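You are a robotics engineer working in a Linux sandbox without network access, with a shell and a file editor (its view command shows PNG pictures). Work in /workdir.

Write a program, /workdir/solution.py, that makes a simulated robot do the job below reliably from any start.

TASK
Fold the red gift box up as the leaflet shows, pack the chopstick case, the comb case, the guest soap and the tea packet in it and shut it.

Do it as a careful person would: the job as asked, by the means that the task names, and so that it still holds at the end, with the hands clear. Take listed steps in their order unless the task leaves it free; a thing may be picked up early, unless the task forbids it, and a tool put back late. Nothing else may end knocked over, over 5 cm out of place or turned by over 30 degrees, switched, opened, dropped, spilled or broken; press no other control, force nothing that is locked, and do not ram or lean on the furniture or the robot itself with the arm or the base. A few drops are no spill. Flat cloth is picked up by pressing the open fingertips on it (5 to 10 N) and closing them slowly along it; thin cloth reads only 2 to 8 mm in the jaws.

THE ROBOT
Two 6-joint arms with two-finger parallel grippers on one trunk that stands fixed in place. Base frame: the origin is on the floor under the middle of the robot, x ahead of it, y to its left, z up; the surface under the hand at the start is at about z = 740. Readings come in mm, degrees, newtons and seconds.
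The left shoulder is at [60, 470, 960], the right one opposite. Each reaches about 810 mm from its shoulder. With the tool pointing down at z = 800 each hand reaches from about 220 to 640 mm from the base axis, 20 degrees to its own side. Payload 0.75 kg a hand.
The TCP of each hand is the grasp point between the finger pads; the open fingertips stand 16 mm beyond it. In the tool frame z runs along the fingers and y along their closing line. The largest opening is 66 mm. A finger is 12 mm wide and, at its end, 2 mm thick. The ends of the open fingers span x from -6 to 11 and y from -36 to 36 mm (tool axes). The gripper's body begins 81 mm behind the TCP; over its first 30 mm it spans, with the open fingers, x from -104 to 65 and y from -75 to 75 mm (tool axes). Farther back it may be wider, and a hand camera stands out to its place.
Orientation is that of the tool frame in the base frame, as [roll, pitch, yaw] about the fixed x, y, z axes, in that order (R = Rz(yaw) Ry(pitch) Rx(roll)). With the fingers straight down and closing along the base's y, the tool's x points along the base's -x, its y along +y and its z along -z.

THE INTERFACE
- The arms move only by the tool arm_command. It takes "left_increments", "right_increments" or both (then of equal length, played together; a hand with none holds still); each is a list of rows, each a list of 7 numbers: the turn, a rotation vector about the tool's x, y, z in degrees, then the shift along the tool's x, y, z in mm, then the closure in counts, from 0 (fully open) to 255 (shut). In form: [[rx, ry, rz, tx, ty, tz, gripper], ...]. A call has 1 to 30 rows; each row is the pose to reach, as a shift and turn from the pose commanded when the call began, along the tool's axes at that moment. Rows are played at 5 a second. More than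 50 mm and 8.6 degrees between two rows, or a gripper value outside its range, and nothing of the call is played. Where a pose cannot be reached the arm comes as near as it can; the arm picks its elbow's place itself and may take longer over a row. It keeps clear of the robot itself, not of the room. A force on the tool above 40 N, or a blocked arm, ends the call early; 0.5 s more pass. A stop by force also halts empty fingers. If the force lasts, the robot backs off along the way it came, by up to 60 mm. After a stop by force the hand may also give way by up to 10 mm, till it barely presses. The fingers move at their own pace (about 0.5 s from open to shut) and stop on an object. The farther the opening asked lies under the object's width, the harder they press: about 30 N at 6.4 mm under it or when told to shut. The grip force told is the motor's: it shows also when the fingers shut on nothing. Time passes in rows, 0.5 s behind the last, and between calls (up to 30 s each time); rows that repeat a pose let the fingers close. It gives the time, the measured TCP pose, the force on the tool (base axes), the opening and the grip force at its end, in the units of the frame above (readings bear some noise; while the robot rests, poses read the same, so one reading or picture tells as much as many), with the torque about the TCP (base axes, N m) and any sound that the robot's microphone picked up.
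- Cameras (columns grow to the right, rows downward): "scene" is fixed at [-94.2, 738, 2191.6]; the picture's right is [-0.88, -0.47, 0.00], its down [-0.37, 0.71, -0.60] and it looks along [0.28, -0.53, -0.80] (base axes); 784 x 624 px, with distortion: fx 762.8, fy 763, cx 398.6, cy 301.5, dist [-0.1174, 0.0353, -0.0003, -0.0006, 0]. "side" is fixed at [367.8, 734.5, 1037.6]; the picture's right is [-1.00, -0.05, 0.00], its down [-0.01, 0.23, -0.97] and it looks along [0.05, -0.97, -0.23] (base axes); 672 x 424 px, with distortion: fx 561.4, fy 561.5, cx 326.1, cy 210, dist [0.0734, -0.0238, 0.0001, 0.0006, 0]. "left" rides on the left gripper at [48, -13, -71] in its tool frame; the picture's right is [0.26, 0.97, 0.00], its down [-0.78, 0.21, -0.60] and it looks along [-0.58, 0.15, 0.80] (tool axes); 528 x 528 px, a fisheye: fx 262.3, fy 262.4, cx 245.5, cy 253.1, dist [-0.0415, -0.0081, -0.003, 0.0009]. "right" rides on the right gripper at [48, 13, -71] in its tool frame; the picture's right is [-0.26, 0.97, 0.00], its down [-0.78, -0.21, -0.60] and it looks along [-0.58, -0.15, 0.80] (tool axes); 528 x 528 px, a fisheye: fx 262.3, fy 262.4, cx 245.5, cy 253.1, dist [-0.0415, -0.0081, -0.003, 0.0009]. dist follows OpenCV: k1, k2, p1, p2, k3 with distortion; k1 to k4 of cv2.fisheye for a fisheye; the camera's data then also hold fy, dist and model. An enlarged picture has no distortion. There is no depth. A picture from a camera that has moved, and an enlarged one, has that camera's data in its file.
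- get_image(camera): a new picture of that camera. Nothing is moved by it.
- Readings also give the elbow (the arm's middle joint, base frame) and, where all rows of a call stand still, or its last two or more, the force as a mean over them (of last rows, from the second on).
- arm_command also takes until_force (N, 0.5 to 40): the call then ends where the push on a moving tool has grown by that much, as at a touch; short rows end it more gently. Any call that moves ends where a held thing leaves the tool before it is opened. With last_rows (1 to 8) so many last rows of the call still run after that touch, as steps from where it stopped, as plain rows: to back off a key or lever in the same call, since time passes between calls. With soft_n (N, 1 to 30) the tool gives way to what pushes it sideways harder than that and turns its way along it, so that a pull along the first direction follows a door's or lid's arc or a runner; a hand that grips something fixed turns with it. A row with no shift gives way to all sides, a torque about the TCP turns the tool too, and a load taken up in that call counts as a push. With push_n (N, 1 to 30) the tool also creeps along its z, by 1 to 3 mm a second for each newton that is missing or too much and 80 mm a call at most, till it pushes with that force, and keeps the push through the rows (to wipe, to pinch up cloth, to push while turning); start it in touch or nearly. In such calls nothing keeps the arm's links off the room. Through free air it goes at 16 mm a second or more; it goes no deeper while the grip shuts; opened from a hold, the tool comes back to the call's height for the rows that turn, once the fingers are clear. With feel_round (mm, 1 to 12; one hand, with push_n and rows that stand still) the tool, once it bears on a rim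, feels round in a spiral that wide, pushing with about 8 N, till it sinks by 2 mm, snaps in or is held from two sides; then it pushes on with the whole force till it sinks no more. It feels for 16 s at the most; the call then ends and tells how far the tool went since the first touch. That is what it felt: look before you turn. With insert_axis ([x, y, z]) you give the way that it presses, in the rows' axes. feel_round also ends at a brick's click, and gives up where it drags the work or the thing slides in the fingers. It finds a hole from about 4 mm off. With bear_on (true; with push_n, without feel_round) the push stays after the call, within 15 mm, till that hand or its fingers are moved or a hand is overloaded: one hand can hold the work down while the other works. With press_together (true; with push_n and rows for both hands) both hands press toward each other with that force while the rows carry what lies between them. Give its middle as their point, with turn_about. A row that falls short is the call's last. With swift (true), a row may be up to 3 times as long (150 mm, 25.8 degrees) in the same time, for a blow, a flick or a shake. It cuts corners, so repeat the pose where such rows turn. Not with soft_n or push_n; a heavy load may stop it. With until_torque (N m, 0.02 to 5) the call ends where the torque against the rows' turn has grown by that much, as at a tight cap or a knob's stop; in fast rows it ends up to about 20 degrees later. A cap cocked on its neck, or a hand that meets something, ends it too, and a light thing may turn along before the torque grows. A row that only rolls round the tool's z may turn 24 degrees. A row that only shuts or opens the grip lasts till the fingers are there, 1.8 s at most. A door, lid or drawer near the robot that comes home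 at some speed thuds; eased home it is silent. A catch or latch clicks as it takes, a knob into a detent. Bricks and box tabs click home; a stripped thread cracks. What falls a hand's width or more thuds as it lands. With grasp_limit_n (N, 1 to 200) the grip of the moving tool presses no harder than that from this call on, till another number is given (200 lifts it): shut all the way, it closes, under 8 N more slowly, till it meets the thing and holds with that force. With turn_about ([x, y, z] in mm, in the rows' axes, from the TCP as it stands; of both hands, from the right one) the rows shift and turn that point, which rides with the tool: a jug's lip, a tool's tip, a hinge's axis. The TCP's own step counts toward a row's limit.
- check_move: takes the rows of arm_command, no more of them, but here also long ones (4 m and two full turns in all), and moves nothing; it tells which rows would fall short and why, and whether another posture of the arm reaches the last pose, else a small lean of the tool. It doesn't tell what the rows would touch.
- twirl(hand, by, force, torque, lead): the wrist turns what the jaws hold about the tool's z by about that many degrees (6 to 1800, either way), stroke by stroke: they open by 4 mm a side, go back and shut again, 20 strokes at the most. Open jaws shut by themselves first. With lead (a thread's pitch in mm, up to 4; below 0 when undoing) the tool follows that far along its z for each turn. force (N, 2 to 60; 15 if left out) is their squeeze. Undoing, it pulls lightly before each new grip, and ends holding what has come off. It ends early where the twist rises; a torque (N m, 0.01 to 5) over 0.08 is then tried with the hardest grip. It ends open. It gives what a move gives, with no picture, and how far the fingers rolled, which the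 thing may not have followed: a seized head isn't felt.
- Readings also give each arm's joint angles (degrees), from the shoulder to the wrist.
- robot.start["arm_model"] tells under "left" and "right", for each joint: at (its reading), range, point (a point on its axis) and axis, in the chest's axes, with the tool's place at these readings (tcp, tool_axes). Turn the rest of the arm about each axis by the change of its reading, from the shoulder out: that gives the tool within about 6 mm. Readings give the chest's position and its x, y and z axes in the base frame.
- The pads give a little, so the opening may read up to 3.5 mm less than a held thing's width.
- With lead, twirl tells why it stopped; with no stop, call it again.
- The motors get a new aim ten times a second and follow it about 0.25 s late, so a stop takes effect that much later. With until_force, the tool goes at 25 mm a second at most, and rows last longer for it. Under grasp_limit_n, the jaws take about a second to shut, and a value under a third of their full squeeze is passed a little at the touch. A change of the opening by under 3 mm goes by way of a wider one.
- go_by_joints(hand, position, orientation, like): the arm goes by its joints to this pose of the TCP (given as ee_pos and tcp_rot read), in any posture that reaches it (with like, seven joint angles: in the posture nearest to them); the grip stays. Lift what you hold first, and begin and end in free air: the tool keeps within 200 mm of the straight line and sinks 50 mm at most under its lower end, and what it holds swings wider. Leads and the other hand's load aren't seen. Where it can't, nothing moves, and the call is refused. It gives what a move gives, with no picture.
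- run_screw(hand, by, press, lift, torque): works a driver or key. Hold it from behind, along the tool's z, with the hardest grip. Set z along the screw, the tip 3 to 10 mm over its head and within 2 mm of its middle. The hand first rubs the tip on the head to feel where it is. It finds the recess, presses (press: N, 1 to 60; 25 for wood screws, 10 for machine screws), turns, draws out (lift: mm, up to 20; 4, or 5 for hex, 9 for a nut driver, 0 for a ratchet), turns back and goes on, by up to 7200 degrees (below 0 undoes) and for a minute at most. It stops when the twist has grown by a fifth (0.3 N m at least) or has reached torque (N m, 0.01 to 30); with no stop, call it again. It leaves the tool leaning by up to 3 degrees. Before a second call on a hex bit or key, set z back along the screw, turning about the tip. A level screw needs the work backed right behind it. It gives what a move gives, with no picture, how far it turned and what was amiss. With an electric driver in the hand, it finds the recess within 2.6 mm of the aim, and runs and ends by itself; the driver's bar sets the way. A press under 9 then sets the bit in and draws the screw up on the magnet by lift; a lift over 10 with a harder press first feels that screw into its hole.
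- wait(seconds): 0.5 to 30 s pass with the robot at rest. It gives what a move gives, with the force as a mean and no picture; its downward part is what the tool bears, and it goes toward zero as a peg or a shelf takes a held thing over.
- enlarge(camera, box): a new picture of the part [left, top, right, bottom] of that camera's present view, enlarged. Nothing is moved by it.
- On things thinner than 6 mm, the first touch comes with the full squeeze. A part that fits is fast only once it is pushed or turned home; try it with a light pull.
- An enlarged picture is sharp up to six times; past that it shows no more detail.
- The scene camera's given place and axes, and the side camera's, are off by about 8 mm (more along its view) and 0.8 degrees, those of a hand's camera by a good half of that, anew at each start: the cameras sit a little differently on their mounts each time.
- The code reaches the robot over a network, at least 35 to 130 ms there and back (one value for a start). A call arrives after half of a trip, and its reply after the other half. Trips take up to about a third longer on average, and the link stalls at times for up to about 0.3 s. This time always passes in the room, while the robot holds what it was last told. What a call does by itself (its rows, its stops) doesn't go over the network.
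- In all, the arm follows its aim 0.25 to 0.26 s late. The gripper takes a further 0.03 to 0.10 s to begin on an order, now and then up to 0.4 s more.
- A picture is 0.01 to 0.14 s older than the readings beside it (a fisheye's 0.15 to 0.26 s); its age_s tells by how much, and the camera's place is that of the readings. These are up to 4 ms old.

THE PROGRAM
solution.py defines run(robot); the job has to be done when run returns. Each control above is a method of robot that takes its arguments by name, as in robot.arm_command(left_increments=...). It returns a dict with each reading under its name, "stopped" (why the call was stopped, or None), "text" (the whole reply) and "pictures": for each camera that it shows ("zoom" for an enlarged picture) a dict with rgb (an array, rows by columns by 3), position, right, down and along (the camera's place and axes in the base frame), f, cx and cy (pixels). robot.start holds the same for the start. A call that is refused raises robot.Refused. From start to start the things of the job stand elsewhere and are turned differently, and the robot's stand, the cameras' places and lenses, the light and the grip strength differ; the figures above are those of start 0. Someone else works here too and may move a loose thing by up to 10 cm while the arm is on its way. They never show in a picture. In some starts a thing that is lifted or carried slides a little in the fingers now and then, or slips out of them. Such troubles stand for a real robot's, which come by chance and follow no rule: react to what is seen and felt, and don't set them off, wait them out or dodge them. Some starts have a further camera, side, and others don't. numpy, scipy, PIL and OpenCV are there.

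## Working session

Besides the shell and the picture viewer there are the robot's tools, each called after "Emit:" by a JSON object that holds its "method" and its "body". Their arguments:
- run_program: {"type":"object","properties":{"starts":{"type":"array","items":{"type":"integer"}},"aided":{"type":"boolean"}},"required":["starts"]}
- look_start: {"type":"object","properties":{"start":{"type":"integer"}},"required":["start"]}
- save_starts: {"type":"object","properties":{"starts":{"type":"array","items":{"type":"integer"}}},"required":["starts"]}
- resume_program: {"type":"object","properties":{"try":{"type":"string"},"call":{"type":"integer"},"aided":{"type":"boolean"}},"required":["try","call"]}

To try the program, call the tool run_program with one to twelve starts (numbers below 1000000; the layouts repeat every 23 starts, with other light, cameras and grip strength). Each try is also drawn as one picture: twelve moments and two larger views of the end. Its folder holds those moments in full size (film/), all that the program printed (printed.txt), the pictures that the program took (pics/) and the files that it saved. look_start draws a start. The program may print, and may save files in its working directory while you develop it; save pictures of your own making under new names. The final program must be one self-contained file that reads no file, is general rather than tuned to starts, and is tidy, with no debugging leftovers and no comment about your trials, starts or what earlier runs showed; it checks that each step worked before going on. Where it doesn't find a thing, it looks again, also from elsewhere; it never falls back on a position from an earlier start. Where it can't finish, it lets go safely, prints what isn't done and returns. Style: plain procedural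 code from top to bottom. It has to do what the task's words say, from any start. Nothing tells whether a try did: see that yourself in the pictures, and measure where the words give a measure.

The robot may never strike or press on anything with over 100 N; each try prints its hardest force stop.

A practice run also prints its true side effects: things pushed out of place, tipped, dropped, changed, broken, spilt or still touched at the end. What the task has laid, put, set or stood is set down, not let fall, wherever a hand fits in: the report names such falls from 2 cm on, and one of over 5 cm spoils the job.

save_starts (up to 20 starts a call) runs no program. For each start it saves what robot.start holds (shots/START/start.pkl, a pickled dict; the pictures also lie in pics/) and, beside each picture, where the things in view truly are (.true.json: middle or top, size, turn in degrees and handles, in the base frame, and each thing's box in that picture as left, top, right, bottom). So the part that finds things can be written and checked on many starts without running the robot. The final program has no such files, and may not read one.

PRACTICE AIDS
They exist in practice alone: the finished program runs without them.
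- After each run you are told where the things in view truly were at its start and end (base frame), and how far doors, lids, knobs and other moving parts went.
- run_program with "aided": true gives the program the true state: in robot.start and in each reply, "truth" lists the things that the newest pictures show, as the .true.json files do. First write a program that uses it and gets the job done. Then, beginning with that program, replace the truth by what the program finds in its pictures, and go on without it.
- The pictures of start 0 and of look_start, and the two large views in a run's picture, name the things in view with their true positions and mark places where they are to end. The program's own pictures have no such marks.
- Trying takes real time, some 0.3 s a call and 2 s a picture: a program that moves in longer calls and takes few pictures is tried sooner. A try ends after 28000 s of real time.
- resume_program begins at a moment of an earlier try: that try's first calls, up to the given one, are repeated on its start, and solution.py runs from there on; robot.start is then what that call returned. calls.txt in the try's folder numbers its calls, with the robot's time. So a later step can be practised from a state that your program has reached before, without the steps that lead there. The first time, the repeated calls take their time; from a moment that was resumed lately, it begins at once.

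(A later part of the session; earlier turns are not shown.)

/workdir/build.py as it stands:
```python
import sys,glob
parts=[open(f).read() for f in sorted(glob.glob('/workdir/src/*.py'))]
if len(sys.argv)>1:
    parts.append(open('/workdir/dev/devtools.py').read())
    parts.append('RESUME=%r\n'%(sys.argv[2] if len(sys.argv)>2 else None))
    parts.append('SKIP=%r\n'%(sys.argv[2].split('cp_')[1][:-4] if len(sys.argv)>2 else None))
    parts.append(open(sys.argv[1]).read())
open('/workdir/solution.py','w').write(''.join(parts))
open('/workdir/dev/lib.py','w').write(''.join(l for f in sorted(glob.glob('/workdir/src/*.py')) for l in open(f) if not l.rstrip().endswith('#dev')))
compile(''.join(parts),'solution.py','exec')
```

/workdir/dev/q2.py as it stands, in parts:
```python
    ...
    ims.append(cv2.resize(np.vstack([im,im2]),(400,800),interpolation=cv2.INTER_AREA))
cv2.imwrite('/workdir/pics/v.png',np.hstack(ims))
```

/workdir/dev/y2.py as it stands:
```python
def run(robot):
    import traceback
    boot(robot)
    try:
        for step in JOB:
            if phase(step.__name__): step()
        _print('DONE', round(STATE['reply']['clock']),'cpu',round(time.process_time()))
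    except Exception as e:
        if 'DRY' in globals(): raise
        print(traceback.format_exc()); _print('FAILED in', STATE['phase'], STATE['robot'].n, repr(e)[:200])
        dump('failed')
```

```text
truly, at the end (base frame, mm): red gift box middle [343.0, -30.0, 741.0], turned -90.0 degrees; chopstick case middle [329.0, -29.0, 768.0], turned -90.0 degrees; red gift box inside top [347.0, -30.0, 742.0], turned -90.0 degrees; comb case middle [345.0, -29.0, 750.0], turned -179.0 degrees; guest soap middle [339.0, 31.0, 751.0], turned 179.0 degrees; tea packet middle [340.0, -82.0, 751.0], turned 180.0 degrees; knurled post middle [325.0, 345.0, 780.0], turned 90.0 degrees; knurled post middle [415.0, 345.0, 780.0], turned 90.0 degrees; red gift box left wall top middle [343.0, 69.0, 798.0], turned to 91.4 degrees (shut 90.0, open 0.0); red gift box right wall top middle [343.0, -129.0, 798.0], turned to 89.8 degrees (shut 90.0, open 0.0); red gift box right outer wall middle [343.0, -131.0, 770.0], turned to 89.5 degrees (shut 90.0, open 0.0); red gift box left outer wall middle [343.0, 71.0, 770.0], turned to 89.5 degrees (shut 90.0, open 0.0); red gift box left lid wing middle [346.0, 63.0, 775.0], turned to 88.2 degrees (shut 90.0, open 0.0); red gift box right lid wing middle [347.0, -123.0, 775.0], turned to 88.5 degrees (shut 90.0, open 0.0); red gift box right back ear middle [376.0, -129.0, 769.0], turned to 89.5 degrees (shut 90.0, open 0.0); red gift box left back ear middle [376.0, 69.0, 769.0], turned to 89.5 degrees (shut 90.0, open 0.0)
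truly, parts that move: red gift box right outer wall turns from 90 (shut) to 0 (open) degrees: 0 at the start, 0 to 90.3 on the way, 89.5 at the end; red gift box right wall top turns from 90 (shut) to 0 (open) degrees: 0 at the start, 0 to 124.9 on the way, 89.8 at the end; red gift box right back ear turns from 90 (shut) to 0 (open) degrees: 0 at the start, -1.2 to 145.9 on the way, 89.5 at the end; red gift box right inner wall turns from 90 (shut) to 0 (open) degrees: 0 at the start, 0 to 106.3 on the way, 89.9 at the end; red gift box right front ear turns from 90 (shut) to 0 (open) degrees: -0 at the start, -7.8 to 148.4 on the way, 89.5 at the end; red gift box left front ear turns from 90 (shut) to 0 (open) degrees: -0 at the start, -7.8 to 146.1 on the way, 89.5 at the end; red gift box right lid wing turns from 90 (shut) to 0 (open) degrees: 0 at the start, 0 to 146.6 on the way, 88.5 at the end; red gift box back wall turns from 90 (shut) to 0 (open) degrees: -0 at the start, -0.7 to 86.8 on the way, 86.8 at the end
The box is folded, packed and shut.

start 144: the program ran to its end; ended at 1196 s after 648 calls; force stops 0; side effects: none; picture: runs/070_start144/film.png
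truly, at the start (base frame, mm): red gift box middle [325.0, -95.0, 741.0], turned -87.0 degrees; chopstick case middle [380.0, 207.0, 748.0], turned 61.0 degrees; red gift box inside top [329.0, -95.0, 742.0], turned -87.0 degrees; comb case middle [463.0, -514.0, 748.0], turned -70.0 degrees; guest soap middle [544.0, 100.0, 749.0], turned -96.0 degrees; tea packet middle [552.0, -351.0, 749.0], turned 0.0 degrees; red gift box right inner wall middle [335.0, -285.0, 741.0], turned to 0.0 degrees (shut 90.0, open 0.0); red gift box right wall top middle [334.0, -255.0, 741.0], turned to 0.0 degrees (shut 90.0, open 0.0); red gift box right back ear middle [414.0, -213.0, 741.0], turned to 0.0 degrees (shut 90.0, open 0.0); red gift box left outer wall middle [318.0, 34.0, 741.0], turned to 0.0 degrees (shut 90.0, open 0.0); red gift box left front ear middle [235.0, 23.0, 741.0], turned to -0.0 degrees (shut 90.0, open 0.0); red gift box left wall top middle [316.0, 65.0, 741.0], turned to 0.0 degrees (shut 90.0, open 0.0); red gift box right outer wall middle [332.0, -224.0, 741.0], turned to 0.0 degrees (shut 90.0, open 0.0); red gift box left inner wall middle [314.0, 95.0, 741.0], turned to 0.0 degrees (shut 90.0, open 0.0); red gift box right lid wing middle [500.0, -199.0, 741.0], turned to 0.0 degrees (shut 90.0, open 0.0); red gift box left back ear middle [401.0, 32.0, 741.0], turned to 0.0 degrees (shut 90.0, open 0.0)
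truly, at the end (base frame, mm): red gift box middle [340.0, -18.0, 741.0], turned -89.0 degrees; chopstick case middle [327.0, -18.0, 768.0], turned 91.0 degrees; red gift box inside top [344.0, -18.0, 742.0], turned -89.0 degrees; comb case middle [340.0, -17.0, 750.0], turned 4.0 degrees; guest soap middle [336.0, 34.0, 751.0], turned 2.0 degrees; tea packet middle [340.0, -69.0, 751.0], turned -178.0 degrees; knurled post middle [325.0, 345.0, 780.0], turned 90.0 degrees; knurled post middle [415.0, 345.0, 780.0], turned 90.0 degrees; red gift box left wall top middle [338.0, 81.0, 798.0], turned to 91.1 degrees (shut 90.0, open 0.0); red gift box right wall top middle [342.0, -117.0, 798.0], turned to 89.3 degrees (shut 90.0, open 0.0); red gift box left outer wall middle [338.0, 83.0, 770.0], turned to 89.5 degrees (shut 90.0, open 0.0); red gift box right outer wall middle [342.0, -119.0, 770.0], turned to 89.5 degrees (shut 90.0, open 0.0); red gift box left lid wing middle [343.0, 75.0, 774.0], turned to 88.1 degrees (shut 90.0, open 0.0); offer board middle [542.0, 360.0, 815.0], turned -90.0 degrees; red gift box left back ear middle [372.0, 81.0, 770.0], turned to 89.5 degrees (shut 90.0, open 0.0); red gift box right lid wing middle [347.0, -111.0, 774.0], turned to 88.6 degrees (shut 90.0, open 0.0)
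truly, parts that move: red gift box right inner wall turns from 90 (shut) to 0 (open) degrees: 0 at the start, 0 to 104.8 on the way, 90.3 at the end; red gift box right wall top turns from 90 (shut) to 0 (open) degrees: 0 at the start, 0 to 123.9 on the way, 89.3 at the end; red gift box right back ear turns from 90 (shut) to 0 (open) degrees: 0 at the start, -1.2 to 134.7 on the way, 89.5 at the end; red gift box left outer wall turns from 90 (shut) to 0 (open) degrees: 0 at the start, -0.1 to 90.8 on the way, 89.5 at the end; red gift box left front ear turns from 90 (shut) to 0 (open) degrees: -0 at the start, -7.7 to 149.5 on the way, 89.5 at the end; red gift box left wall top turns from 90 (shut) to 0 (open) degrees: 0 at the start, -0.6 to 126.8 on the way, 91.1 at the end; red gift box right outer wall turns from 90 (shut) to 0 (open) degrees: 0 at the start, 0 to 90.4 on the way, 89.5 at the end; red gift box left inner wall turns from 90 (shut) to 0 (open) degrees: 0 at the start, 0 to 105 on the way, 88.9 at the end
The box is folded, packed and shut.

start 145: the program ran to its end; ended at 1270 s after 683 calls; force stops 0; side effects: none; picture: runs/070_start145/film.png
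truly, at the start (base frame, mm): red gift box middle [345.0, -85.0, 741.0], turned -60.0 degrees; chopstick case middle [396.0, 224.0, 748.0], turned -7.0 degrees; red gift box inside top [348.0, -83.0, 742.0], turned -60.0 degrees; comb case middle [282.0, -401.0, 748.0], turned 115.0 degrees; guest soap middle [518.0, 134.0, 750.0], turned -48.0 degrees; tea packet middle [459.0, -384.0, 749.0], turned -99.0 degrees; red gift box right inner wall middle [441.0, -250.0, 741.0], turned to -0.0 degrees (shut 90.0, open 0.0); red gift box right wall top middle [426.0, -224.0, 741.0], turned to -0.0 degrees (shut 90.0, open 0.0); red gift box right outer wall middle [410.0, -197.0, 741.0], turned to -0.0 degrees (shut 90.0, open 0.0); red gift box right front ear middle [335.0, -233.0, 741.0], turned to -0.0 degrees (shut 90.0, open 0.0); red gift box left back ear middle [354.0, 63.0, 741.0], turned to 0.0 degrees (shut 90.0, open 0.0); red gift box right back ear middle [479.0, -150.0, 741.0], turned to -0.0 degrees (shut 90.0, open 0.0); red gift box left outer wall middle [279.0, 26.0, 741.0], turned to 0.0 degrees (shut 90.0, open 0.0); red gift box left wall top middle [264.0, 53.0, 741.0], turned to -0.0 degrees (shut 90.0, open 0.0); red gift box left lid wing middle [434.0, 99.0, 741.0], turned to 0.0 degrees (shut 90.0, open 0.0); red gift box back wall middle [418.0, -43.0, 741.0], turned to -0.0 degrees (shut 90.0, open 0.0)
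truly, at the end (base frame, mm): red gift box middle [349.0, -30.0, 741.0], turned -90.0 degrees; chopstick case middle [335.0, -35.0, 768.0], turned -91.0 degrees; red gift box inside top [353.0, -30.0, 742.0], turned -90.0 degrees; comb case middle [350.0, -29.0, 750.0], turned 0.0 degrees; guest soap middle [346.0, 26.0, 751.0], turned 178.0 degrees; tea packet middle [344.0, -86.0, 751.0], turned 0.0 degrees; knurled post middle [325.0, 345.0, 780.0], turned 90.0 degrees; knurled post middle [415.0, 345.0, 780.0], turned 90.0 degrees; red gift box right wall top middle [348.0, -129.0, 798.0], turned to 90.9 degrees (shut 90.0, open 0.0); red gift box left wall top middle [349.0, 68.0, 798.0], turned to 92.0 degrees (shut 90.0, open 0.0); red gift box right outer wall middle [348.0, -132.0, 770.0], turned to 89.5 degrees (shut 90.0, open 0.0); red gift box left outer wall middle [349.0, 71.0, 770.0], turned to 89.5 degrees (shut 90.0, open 0.0); offer board middle [542.0, 360.0, 815.0], turned -90.0 degrees; red gift box right lid wing middle [353.0, -123.0, 774.0], turned to 88.7 degrees (shut 90.0, open 0.0); red gift box right back ear middle [382.0, -129.0, 770.0], turned to 89.5 degrees (shut 90.0, open 0.0); red gift box left lid wing middle [353.0, 63.0, 774.0], turned to 88.4 degrees (shut 90.0, open 0.0)
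truly, parts that move: red gift box right inner wall turns from 90 (shut) to 0 (open) degrees: -0 at the start, -0 to 91.3 on the way, 88.7 at the end; red gift box right wall top turns from 90 (shut) to 0 (open) degrees: -0 at the start, -0 to 127.3 on the way, 90.9 at the end; red gift box right outer wall turns from 90 (shut) to 0 (open) degrees: -0 at the start, -0.3 to 90.3 on the way, 89.5 at the end; red gift box right front ear turns from 90 (shut) to 0 (open) degrees: -0 at the start, -11.4 to 149.6 on the way, 89.5 at the end; red gift box left back ear turns from 90 (shut) to 0 (open) degrees: 0 at the start, -11.8 to 148.2 on the way, 89.5 at the end; red gift box right back ear turns from 90 (shut) to 0 (open) degrees: -0 at the start, -1.2 to 146.4 on the way, 89.5 at the end; red gift box left outer wall turns from 90 (shut) to 0 (open) degrees: 0 at the start, -0.1 to 90.7 on the way, 89.5 at the end; red gift box left wall top turns from 90 (shut) to 0 (open) degrees: -0 at the start, -1.3 to 128.5 on the way, 92 at the end
trouble with the chopstick case: stopped in row 4 (left hand): the held thing left the tool; the commanded pose is now the measured one
The box is folded, packed and shut.

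start 146: the program ran to its end; ended at 1292 s after 696 calls; force stops 0; side effects: none; picture: runs/070_start146/film.png
truly, at the start (base frame, mm): red gift box middle [406.0, -130.0, 741.0], turned -122.0 degrees; chopstick case middle [602.0, 90.0, 748.0], turned 145.0 degrees; red gift box inside top [410.0, -132.0, 742.0], turned -122.0 degrees; comb case middle [362.0, -393.0, 748.0], turned 77.0 degrees; guest soap middle [455.0, 140.0, 749.0], turned 112.0 degrees; tea packet middle [682.0, -351.0, 749.0], turned -167.0 degrees; red gift box left front ear middle [402.0, 19.0, 741.0], turned to -0.0 degrees (shut 90.0, open 0.0); red gift box front wall middle [335.0, -85.0, 741.0], turned to 0.0 degrees (shut 90.0, open 0.0); red gift box left outer wall middle [475.0, -20.0, 741.0], turned to 0.0 degrees (shut 90.0, open 0.0); red gift box right outer wall middle [337.0, -239.0, 741.0], turned to 0.0 degrees (shut 90.0, open 0.0); red gift box right wall top middle [320.0, -265.0, 741.0], turned to 0.0 degrees (shut 90.0, open 0.0); red gift box left wall top middle [492.0, 6.0, 741.0], turned to 0.0 degrees (shut 90.0, open 0.0); red gift box right inner wall middle [304.0, -291.0, 741.0], turned to 0.0 degrees (shut 90.0, open 0.0); red gift box left inner wall middle [508.0, 31.0, 741.0], turned to 0.0 degrees (shut 90.0, open 0.0); red gift box right back ear middle [410.0, -278.0, 741.0], turned to 0.0 degrees (shut 90.0, open 0.0); red gift box right front ear middle [270.0, -189.0, 741.0], turned to -0.0 degrees (shut 90.0, open 0.0)
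truly, at the end (base frame, mm): red gift box middle [336.0, -30.0, 741.0], turned -90.0 degrees; chopstick case middle [325.0, -30.0, 768.0], turned 90.0 degrees; red gift box inside top [340.0, -30.0, 742.0], turned -90.0 degrees; comb case middle [336.0, -30.0, 750.0], turned -180.0 degrees; guest soap middle [333.0, 23.0, 751.0], turned -180.0 degrees; tea packet middle [332.0, -82.0, 751.0], turned 179.0 degrees; knurled post middle [325.0, 345.0, 780.0], turned 90.0 degrees; knurled post middle [415.0, 345.0, 780.0], turned 90.0 degrees; red gift box left wall top middle [336.0, 69.0, 798.0], turned to 90.7 degrees (shut 90.0, open 0.0); red gift box right wall top middle [336.0, -129.0, 798.0], turned to 89.4 degrees (shut 90.0, open 0.0); red gift box left outer wall middle [336.0, 71.0, 770.0], turned to 89.5 degrees (shut 90.0, open 0.0); red gift box left lid wing middle [341.0, 63.0, 774.0], turned to 88.1 degrees (shut 90.0, open 0.0); red gift box left back ear middle [370.0, 69.0, 770.0], turned to 89.5 degrees (shut 90.0, open 0.0); red gift box left inner wall middle [336.0, 66.0, 770.0], turned to 89.3 degrees (shut 90.0, open 0.0); red gift box right outer wall middle [336.0, -131.0, 770.0], turned to 89.5 degrees (shut 90.0, open 0.0); red gift box right back ear middle [370.0, -129.0, 770.0], turned to 89.5 degrees (shut 90.0, open 0.0)
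truly, parts that move: red gift box left front ear turns from 90 (shut) to 0 (open) degrees: -0 at the start, -7.7 to 148.2 on the way, 89.5 at the end; red gift box front wall turns from 90 (shut) to 0 (open) degrees: 0 at the start, 0 to 144.5 on the way, 84.9 at the end; red gift box left outer wall turns from 90 (shut) to 0 (open) degrees: 0 at the start, -0.1 to 90.8 on the way, 89.5 at the end; red gift box right outer wall turns from 90 (shut) to 0 (open) degrees: 0 at the start, 0 to 90.4 on the way, 89.5 at the end; red gift box right wall top turns from 90 (shut) to 0 (open) degrees: 0 at the start, 0 to 125 on the way, 89.4 at the end; red gift box left wall top turns from 90 (shut) to 0 (open) degrees: 0 at the start, -1.4 to 128.2 on the way, 90.7 at the end; red gift box right inner wall turns from 90 (shut) to 0 (open) degrees: 0 at the start, 0 to 102.3 on the way, 90.2 at the end; red gift box left inner wall turns from 90 (shut) to 0 (open) degrees: 0 at the start, 0 to 105.8 on the way, 89.3 at the end
The box is folded, packed and shut.

start 147: the program ran to its end; ended at 1232 s after 670 calls; force stops 0; side effects: none; picture: runs/070_start147/film.png
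truly, at the start (base frame, mm): red gift box middle [362.0, -110.0, 741.0], turned -92.0 degrees; chopstick case middle [322.0, 215.0, 748.0], turned -45.0 degrees; red gift box inside top [366.0, -110.0, 742.0], turned -92.0 degrees; comb case middle [309.0, -510.0, 748.0], turned -144.0 degrees; guest soap middle [538.0, 106.0, 749.0], turned 88.0 degrees; tea packet middle [552.0, -375.0, 749.0], turned 98.0 degrees; red gift box right back ear middle [442.0, -235.0, 741.0], turned to 0.0 degrees (shut 90.0, open 0.0); red gift box right inner wall middle [357.0, -300.0, 741.0], turned to 0.0 degrees (shut 90.0, open 0.0); red gift box right wall top middle [358.0, -270.0, 741.0], turned to 0.0 degrees (shut 90.0, open 0.0); red gift box right outer wall middle [359.0, -239.0, 741.0], turned to 0.0 degrees (shut 90.0, open 0.0); red gift box right lid wing middle [529.0, -228.0, 741.0], turned to 0.0 degrees (shut 90.0, open 0.0); red gift box left wall top middle [367.0, 51.0, 741.0], turned to 0.0 degrees (shut 90.0, open 0.0); red gift box left inner wall middle [367.0, 81.0, 741.0], turned to 0.0 degrees (shut 90.0, open 0.0); red gift box left outer wall middle [366.0, 20.0, 741.0], turned to 0.0 degrees (shut 90.0, open 0.0); red gift box left front ear middle [283.0, 15.0, 741.0], turned to -0.0 degrees (shut 90.0, open 0.0); red gift box left back ear middle [448.0, 11.0, 741.0], turned to 0.0 degrees (shut 90.0, open 0.0)
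truly, at the end (base frame, mm): red gift box middle [347.0, -30.0, 741.0], turned -92.0 degrees; chopstick case middle [335.0, -29.0, 768.0], turned 88.0 degrees; red gift box inside top [351.0, -30.0, 742.0], turned -92.0 degrees; comb case middle [344.0, -29.0, 750.0], turned -2.0 degrees; guest soap middle [346.0, 23.0, 751.0], turned 179.0 degrees; tea packet middle [341.0, -82.0, 751.0], turned 177.0 degrees; knurled post middle [325.0, 345.0, 780.0], turned 90.0 degrees; knurled post middle [415.0, 345.0, 780.0], turned 90.0 degrees; red gift box left wall top middle [351.0, 69.0, 798.0], turned to 95.0 degrees (shut 90.0, open 0.0); red gift box right wall top middle [343.0, -128.0, 798.0], turned to 91.8 degrees (shut 90.0, open 0.0); offer board middle [542.0, 360.0, 815.0], turned -90.0 degrees; red gift box left outer wall middle [351.0, 71.0, 770.0], turned to 89.5 degrees (shut 90.0, open 0.0); red gift box right outer wall middle [343.0, -131.0, 770.0], turned to 89.5 degrees (shut 90.0, open 0.0); red gift box left lid wing middle [355.0, 63.0, 774.0], turned to 88.1 degrees (shut 90.0, open 0.0); red gift box right back ear middle [376.0, -130.0, 770.0], turned to 89.5 degrees (shut 90.0, open 0.0); red gift box right lid wing middle [347.0, -123.0, 774.0], turned to 88.6 degrees (shut 90.0, open 0.0)
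truly, parts that move: red gift box right back ear turns from 90 (shut) to 0 (open) degrees: 0 at the start, -1.2 to 151 on the way, 89.5 at the end; red gift box right inner wall turns from 90 (shut) to 0 (open) degrees: 0 at the start, 0 to 92.2 on the way, 87.8 at the end; red gift box right wall top turns from 90 (shut) to 0 (open) degrees: 0 at the start, 0 to 125 on the way, 91.8 at the end; red gift box right outer wall turns from 90 (shut) to 0 (open) degrees: 0 at the start, -0.1 to 90.3 on the way, 89.5 at the end; red gift box right lid wing turns from 90 (shut) to 0 (open) degrees: 0 at the start, 0 to 148.2 on the way, 88.6 at the end; red gift box left wall top turns from 90 (shut) to 0 (open) degrees: 0 at the start, -0.7 to 128 on the way, 95 at the end; red gift box left inner wall turns from 90 (shut) to 0 (open) degrees: 0 at the start, 0 to 104.9 on the way, 85.1 at the end; red gift box left outer wall turns from 90 (shut) to 0 (open) degrees: 0 at the start, -0.1 to 90.9 on the way, 89.5 at the end
The box is folded, packed and shut.

start 148: the program ran to its end; ended at 1368 s after 739 calls; force stops 1, the hardest at 42 N; side effects: none; picture: runs/070_start148/film.png
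truly, at the start (base frame, mm): red gift box middle [369.0, -84.0, 741.0], turned -68.0 degrees; chopstick case middle [326.0, 253.0, 748.0], turned 1.0 degrees; red gift box inside top [372.0, -83.0, 742.0], turned -68.0 degrees; comb case middle [400.0, -446.0, 748.0], turned -134.0 degrees; guest soap middle [592.0, 150.0, 749.0], turned 95.0 degrees; tea packet middle [592.0, -260.0, 749.0], turned 35.0 degrees; red gift box right front ear middle [339.0, -230.0, 741.0], turned to -0.0 degrees (shut 90.0, open 0.0); red gift box right outer wall middle [418.0, -204.0, 741.0], turned to 0.0 degrees (shut 90.0, open 0.0); red gift box right wall top middle [430.0, -233.0, 741.0], turned to 0.0 degrees (shut 90.0, open 0.0); red gift box right inner wall middle [441.0, -261.0, 741.0], turned to 0.0 degrees (shut 90.0, open 0.0); red gift box front wall middle [291.0, -116.0, 741.0], turned to 0.0 degrees (shut 90.0, open 0.0); red gift box right back ear middle [492.0, -167.0, 741.0], turned to 0.0 degrees (shut 90.0, open 0.0); red gift box left outer wall middle [319.0, 35.0, 741.0], turned to 0.0 degrees (shut 90.0, open 0.0); red gift box left wall top middle [308.0, 64.0, 741.0], turned to 0.0 degrees (shut 90.0, open 0.0); red gift box left back ear middle [398.0, 61.0, 741.0], turned to 0.0 degrees (shut 90.0, open 0.0); red gift box left inner wall middle [296.0, 92.0, 741.0], turned to 0.0 degrees (shut 90.0, open 0.0)
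truly, at the end (base frame, mm): red gift box middle [303.0, 25.0, 741.0], turned -92.0 degrees; chopstick case middle [305.0, 27.0, 768.0], turned 89.0 degrees; red gift box inside top [307.0, 25.0, 742.0], turned -92.0 degrees; comb case middle [314.0, 27.0, 750.0], turned -2.0 degrees; guest soap middle [313.0, 85.0, 751.0], turned 178.0 degrees; tea packet middle [310.0, -26.0, 751.0], turned -1.0 degrees; red gift box right lid wing middle [319.0, -69.0, 846.0], turned to 89.3 degrees (shut 90.0, open 0.0); red gift box right wall top middle [300.0, -74.0, 798.0], turned to 95.7 degrees (shut 90.0, open 0.0); price stand base middle [425.0, 540.0, 751.0], turned -90.0 degrees; red gift box right outer wall middle [300.0, -76.0, 770.0], turned to 89.6 degrees (shut 90.0, open 0.0); red gift box right front ear middle [266.0, -73.0, 770.0], turned to 89.5 degrees (shut 90.0, open 0.0); numeral rail middle [300.0, 540.0, 758.0], turned -90.0 degrees; red gift box right inner wall middle [300.0, -72.0, 770.0], turned to 84.4 degrees (shut 90.0, open 0.0); red gift box right back ear middle [331.0, -75.0, 767.0], turned to 89.5 degrees (shut 90.0, open 0.0); red gift box tuck flap middle [301.0, 25.0, 905.0], turned to 69.4 degrees (shut 90.0, open 0.0)
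truly, parts that move: red gift box right front ear turns from 90 (shut) to 0 (open) degrees: -0 at the start, -8.3 to 149.8 on the way, 89.5 at the end; red gift box right outer wall turns from 90 (shut) to 0 (open) degrees: 0 at the start, 0 to 90.5 on the way, 89.6 at the end; red gift box right wall top turns from 90 (shut) to 0 (open) degrees: 0 at the start, 0 to 125 on the way, 95.7 at the end; red gift box right inner wall turns from 90 (shut) to 0 (open) degrees: 0 at the start, 0 to 89.8 on the way, 84.4 at the end; red gift box front wall turns from 90 (shut) to 0 (open) degrees: 0 at the start, 0 to 144.7 on the way, 85.3 at the end; red gift box right back ear turns from 90 (shut) to 0 (open) degrees: 0 at the start, -1.2 to 143.6 on the way, 89.5 at the end; red gift box left outer wall turns from 90 (shut) to 0 (open) degrees: 0 at the start, -0.1 to 90.9 on the way, 89.6 at the end; red gift box left wall top turns from 90 (shut) to 0 (open) degrees: 0 at the start, -1.3 to 128.4 on the way, 96.9 at the end
trouble with the tea packet: the jaws did not close on it
stopped while trying to shut the lid: stopped in row 4 (right hand): the force on the tool passed its limit at 42 N (the readings are from after the stop); the commanded pose is now the measured one
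Gave up: could not shut the lid.
Not done: close box.

start 149: the program ran to its end; ended at 1252 s after 675 calls; force stops 0; side effects: none; picture: runs/070_start149/film.png
truly, at the start (base frame, mm): red gift box middle [340.0, -68.0, 741.0], turned -114.0 degrees; chopstick case middle [393.0, 214.0, 748.0], turned -62.0 degrees; red gift box inside top [344.0, -70.0, 742.0], turned -114.0 degrees; comb case middle [331.0, -492.0, 748.0], turned -78.0 degrees; guest soap middle [554.0, 142.0, 749.0], turned 100.0 degrees; tea packet middle [572.0, -325.0, 749.0], turned 171.0 degrees; red gift box left outer wall middle [393.0, 50.0, 741.0], turned to 0.0 degrees (shut 90.0, open 0.0); red gift box left front ear middle [314.0, 78.0, 741.0], turned to -0.0 degrees (shut 90.0, open 0.0); red gift box left wall top middle [405.0, 79.0, 741.0], turned to 0.0 degrees (shut 90.0, open 0.0); red gift box left inner wall middle [417.0, 106.0, 741.0], turned to 0.0 degrees (shut 90.0, open 0.0); red gift box front wall middle [263.0, -34.0, 741.0], turned to 0.0 degrees (shut 90.0, open 0.0); red gift box left back ear middle [466.0, 11.0, 741.0], turned to 0.0 degrees (shut 90.0, open 0.0); red gift box back wall middle [418.0, -102.0, 741.0], turned to -0.0 degrees (shut 90.0, open 0.0); red gift box left lid wing middle [541.0, -32.0, 741.0], turned to 0.0 degrees (shut 90.0, open 0.0); red gift box right back ear middle [366.0, -214.0, 741.0], turned to 0.0 degrees (shut 90.0, open 0.0); red gift box right lid wing middle [449.0, -241.0, 741.0], turned to 0.0 degrees (shut 90.0, open 0.0)
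truly, at the end (base frame, mm): red gift box middle [349.0, -22.0, 741.0], turned -91.0 degrees; chopstick case middle [336.0, -18.0, 768.0], turned -91.0 degrees; red gift box inside top [353.0, -23.0, 742.0], turned -91.0 degrees; comb case middle [347.0, -22.0, 750.0], turned 0.0 degrees; guest soap middle [350.0, 30.0, 751.0], turned -1.0 degrees; tea packet middle [346.0, -76.0, 751.0], turned -1.0 degrees; knurled post middle [325.0, 345.0, 780.0], turned 90.0 degrees; knurled post middle [415.0, 345.0, 780.0], turned 90.0 degrees; red gift box left wall top middle [351.0, 76.0, 798.0], turned to 91.9 degrees (shut 90.0, open 0.0); red gift box right wall top middle [347.0, -121.0, 798.0], turned to 89.6 degrees (shut 90.0, open 0.0); offer board middle [542.0, 360.0, 815.0], turned -90.0 degrees; red gift box left outer wall middle [351.0, 79.0, 770.0], turned to 89.5 degrees (shut 90.0, open 0.0); red gift box left lid wing middle [355.0, 71.0, 775.0], turned to 88.1 degrees (shut 90.0, open 0.0); red gift box right outer wall middle [347.0, -124.0, 770.0], turned to 89.5 degrees (shut 90.0, open 0.0); red gift box left inner wall middle [351.0, 74.0, 770.0], turned to 88.2 degrees (shut 90.0, open 0.0); red gift box right back ear middle [380.0, -122.0, 769.0], turned to 89.5 degrees (shut 90.0, open 0.0)
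truly, parts that move: red gift box left outer wall turns from 90 (shut) to 0 (open) degrees: 0 at the start, -0.1 to 90.7 on the way, 89.5 at the end; red gift box left front ear turns from 90 (shut) to 0 (open) degrees: -0 at the start, -9.3 to 147.3 on the way, 89.5 at the end; red gift box left wall top turns from 90 (shut) to 0 (open) degrees: 0 at the start, -1.3 to 127.5 on the way, 91.9 at the end; red gift box left inner wall turns from 90 (shut) to 0 (open) degrees: 0 at the start, 0 to 104.8 on the way, 88.2 at the end; red gift box front wall turns from 90 (shut) to 0 (open) degrees: 0 at the start, 0 to 145.2 on the way, 88 at the end; red gift box left back ear turns from 90 (shut) to 0 (open) degrees: 0 at the start, -11.9 to 147.6 on the way, 89.5 at the end; red gift box back wall turns from 90 (shut) to 0 (open) degrees: -0 at the start, -0.8 to 86.3 on the way, 86.2 at the end; red gift box left lid wing turns from 90 (shut) to 0 (open) degrees: 0 at the start, -13.2 to 144.9 on the way, 88.1 at the end
trouble with the guest soap: stopped in row 4 (left hand): the held thing left the tool; the commanded pose is now the measured one
The box is folded, packed and shut.
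```

```bash
cd /workdir; ls runs/070_start148 runs/070_start148/film; tail -130 runs/070_start148/calls.txt | cut -c1-110 | awk '{printf "%s | ", $0} NR%3==0{print ""}'; ls runs/070_start148/pics | grep png | tail -24 | tr '\n' ' '
```

```text
runs/070_start148:
calls.txt
film
film.png
pics
printed.txt
solution.py

runs/070_start148/film:
00_0s.png
01_49s.png
02_86s.png
03_126s.png
04_210s.png
05_290s.png
06_484s.png
07_630s.png
08_784s.png
09_938s.png
10_1105s.png
11_1368s.png
610 1074.2 s arm_command | 611 1075.6 s arm_command | 612 1076.7 s arm_command | 
613 1077.9 s arm_command | 614 1078.9 s arm_command | 615 1079.9 s wait | 
616 1080.0 s enlarge | 617 1080.0 s get_image | 618 1084.2 s arm_command | 
619 1085.5 s arm_command | 620 1086.5 s arm_command | 621 1087.4 s arm_command | 
622 1088.4 s arm_command | 623 1089.4 s arm_command | 624 1090.3 s arm_command | 
625 1091.3 s arm_command | 626 1092.3 s arm_command | 627 1093.2 s arm_command | 
628 1094.0 s arm_command | 629 1104.5 s wait | 630 1105.5 s arm_command | 
631 1106.5 s arm_command | 632 1107.4 s arm_command | 633 1108.8 s arm_command | 
634 1113.0 s arm_command | 635 1114.0 s wait | 636 1114.0 s enlarge | 
637 1114.1 s get_image | 638 1115.5 s arm_command | 639 1117.3 s arm_command | 
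640 1118.8 s arm_command | 641 1125.5 s arm_command | 642 1127.1 s arm_command | 
643 1128.1 s wait | 644 1128.2 s enlarge | 645 1128.2 s get_image | 
646 1132.0 s arm_command | 647 1133.7 s arm_command | 648 1134.7 s arm_command | 
649 1136.5 s arm_command | 650 1138.0 s arm_command | 651 1139.6 s arm_command | 
652 1141.3 s arm_command | 653 1143.7 s arm_command | 654 1145.2 s arm_command | 
655 1147.4 s arm_command | 656 1148.8 s arm_command | 657 1150.3 s arm_command | 
658 1152.3 s arm_command | 659 1154.2 s arm_command | 660 1155.8 s arm_command | 
661 1158.2 s arm_command | 662 1159.5 s arm_command | 663 1180.1 s wait | 
664 1182.9 s arm_command | 665 1184.2 s arm_command | 666 1185.4 s arm_command | 
667 1188.2 s arm_command | 668 1189.2 s wait | 669 1189.3 s enlarge | 
670 1189.4 s get_image | 671 1210.2 s wait | 672 1214.6 s arm_command | 
673 1215.7 s wait | 674 1215.7 s enlarge | 675 1215.8 s get_image | 
676 1223.0 s arm_command | 677 1224.1 s arm_command | 678 1225.5 s arm_command | 
679 1226.7 s arm_command | 680 1227.8 s arm_command | 681 1229.6 s arm_command | 
682 1230.8 s arm_command | 683 1231.9 s arm_command | 684 1233.7 s arm_command | 
685 1235.0 s arm_command | 686 1242.1 s arm_command | 687 1243.7 s arm_command | 
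688 1244.7 s wait | 689 1244.8 s enlarge | 690 1244.8 s get_image | 
691 1247.8 s arm_command | 692 1249.6 s arm_command | 693 1250.5 s arm_command | 
694 1251.5 s arm_command | 695 1253.1 s arm_command | 696 1254.6 s arm_command | 
697 1255.8 s arm_command | 698 1258.2 s arm_command | 699 1259.8 s arm_command | 
700 1261.9 s arm_command | 701 1263.3 s arm_command | 702 1265.3 s arm_command | 
703 1267.2 s arm_command | 704 1268.7 s arm_command | 705 1270.7 s arm_command | 
706 1273.6 s arm_command | 707 1274.9 s arm_command | 708 1295.5 s wait | 
709 1298.3 s arm_command | 710 1299.6 s arm_command | 711 1300.8 s arm_command | 
712 1303.6 s arm_command | 713 1304.6 s wait | 714 1304.7 s enlarge | 
715 1304.7 s get_image | 716 1325.6 s wait | 717 1329.6 s arm_command | 
718 1330.6 s wait | 719 1330.6 s enlarge | 720 1330.7 s get_image | 
721 1337.5 s arm_command | 722 1338.6 s arm_command | 723 1340.3 s arm_command | 
724 1341.8 s arm_command | 725 1343.5 s arm_command | 726 1344.9 s arm_command | 
727 1345.7 s go_by_joints | 728 1346.7 s wait | 729 1346.8 s enlarge | 
730 1346.8 s get_image | 731 1348.0 s arm_command | 732 1349.7 s arm_command | 
733 1350.5 s arm_command | 734 1355.0 s arm_command | 735 1356.0 s arm_command | 
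736 1357.7 s arm_command | 737 1358.9 s arm_command | 738 1365.7 s arm_command | 
739 1367.6 s arm_command | 633_zoom.png 634_left.png 654_zoom.png 655_left.png 662_zoom.png 663_right.png 671_zoom.png 672_right.png 692_zoom.png 693_right.png 700_zoom.png 701_left.png 726_zoom.png 727_right.png 731_zoom.png 732_left.png 747_zoom.png 748_right.png 772_zoom.png 773_right.png 778_zoom.png 779_left.png 788_zoom.png 789_left.png 
```

View /workdir/runs/070_start148/film.png

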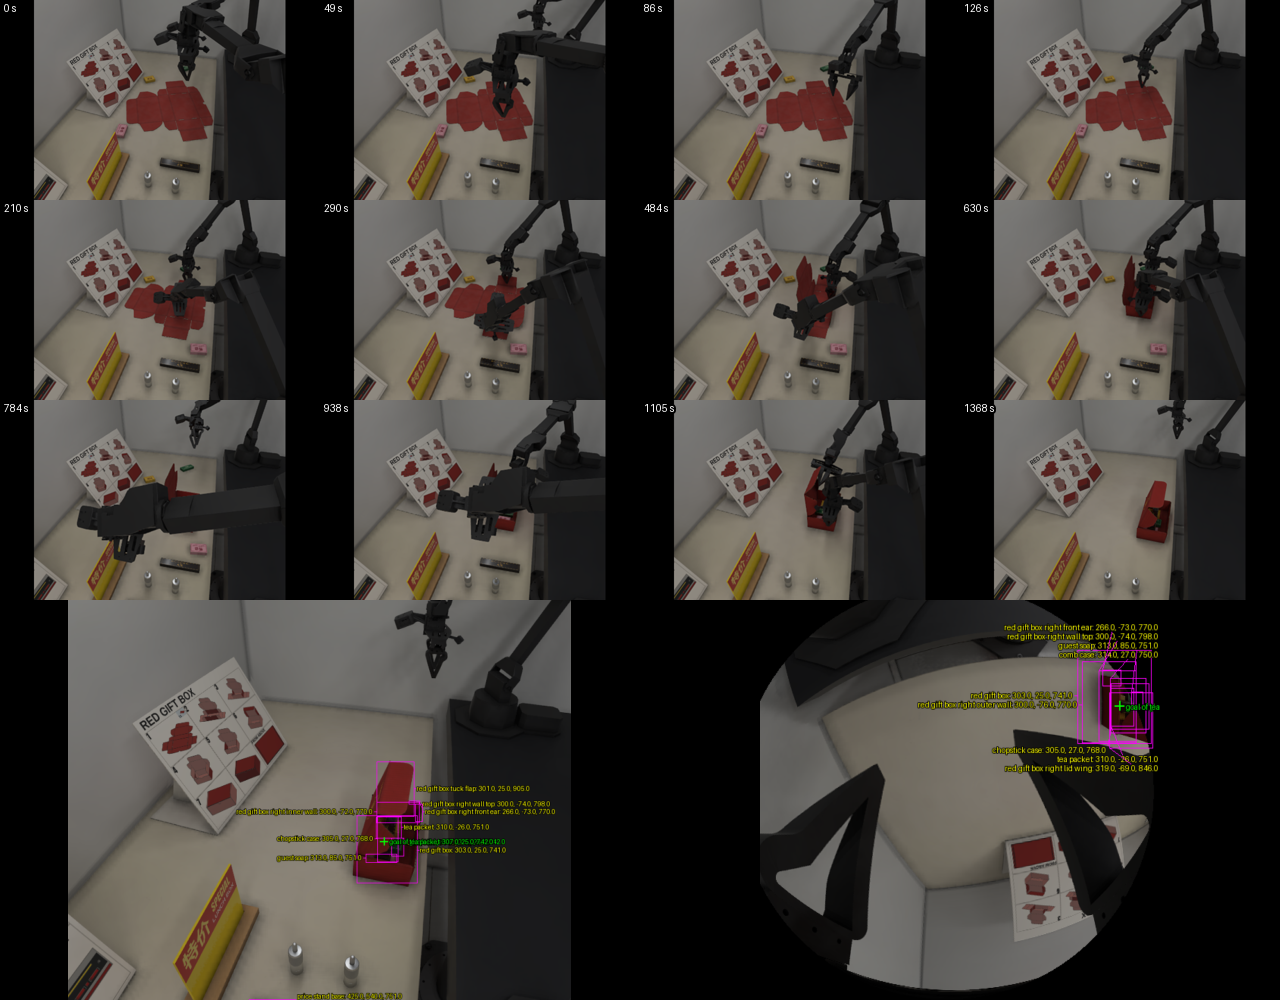

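```bash
cd /workdir; cat > dev/vp.py <<'E'
"""vp.py run H names... -> pics/v.png"""
import cv2,numpy as np,sys,glob
H=int(sys.argv[2]); ims=[]
for n in sys.argv[3:]:
    f=glob.glob('/workdir/runs/%s/pics/%s*.png'%(sys.argv[1],n))[0]; im=cv2.imread(f)
    if 'left' in f or 'right' in f: im=im[0:260,90:440] if 'left' in f else im[0:260,90:440]
    im=cv2.resize((255*(im/255.)**0.6).astype(np.uint8),(int(H*im.shape[1]/im.shape[0]),H),interpolation=cv2.INTER_AREA if im.shape[0]>H else cv2.INTER_CUBIC)
    cv2.putText(im,f.split('/')[-1][:-4],(5,20),0,.6,(0,255,255),2); ims.append(im)
rows=[[]]
for im in ims:
    if sum(i.shape[1] for i in rows[-1])+im.shape[1]>1800: rows.append([])
    rows[-1].append(im)
rows=[np.hstack(r) for r in rows]; W=max(r.shape[1] for r in rows)
cv2.imwrite('/workdir/pics/v.png',np.vstack([np.pad(r,((0,0),(0,W-r.shape[1]),(0,0))) for r in rows]))
E
python3 dev/vp.py 070_start148 330 692 693 700 701 726 727 731 732 747 748 772 773
```

```text
(no output)
```

View /workdir/pics/v.png

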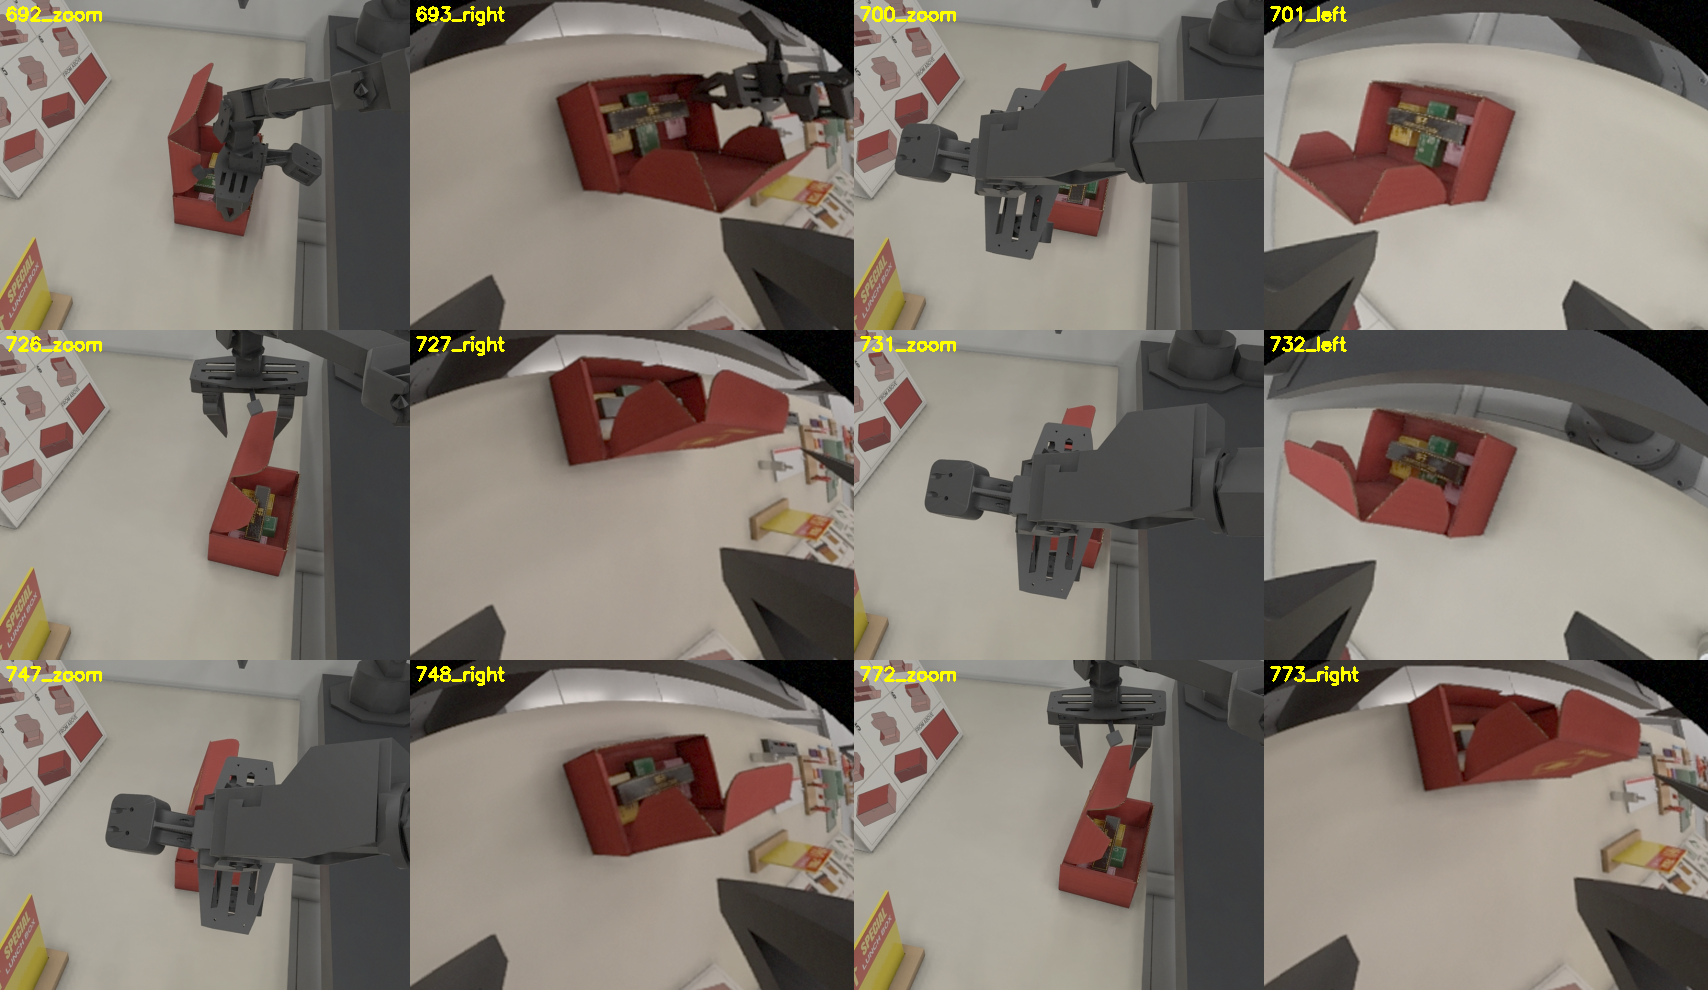

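```bash
cd /workdir; python3 build.py dev/y2.py; cp /tmp/clean_070.py dev/clean_070.py
```

```text
(no output)
```

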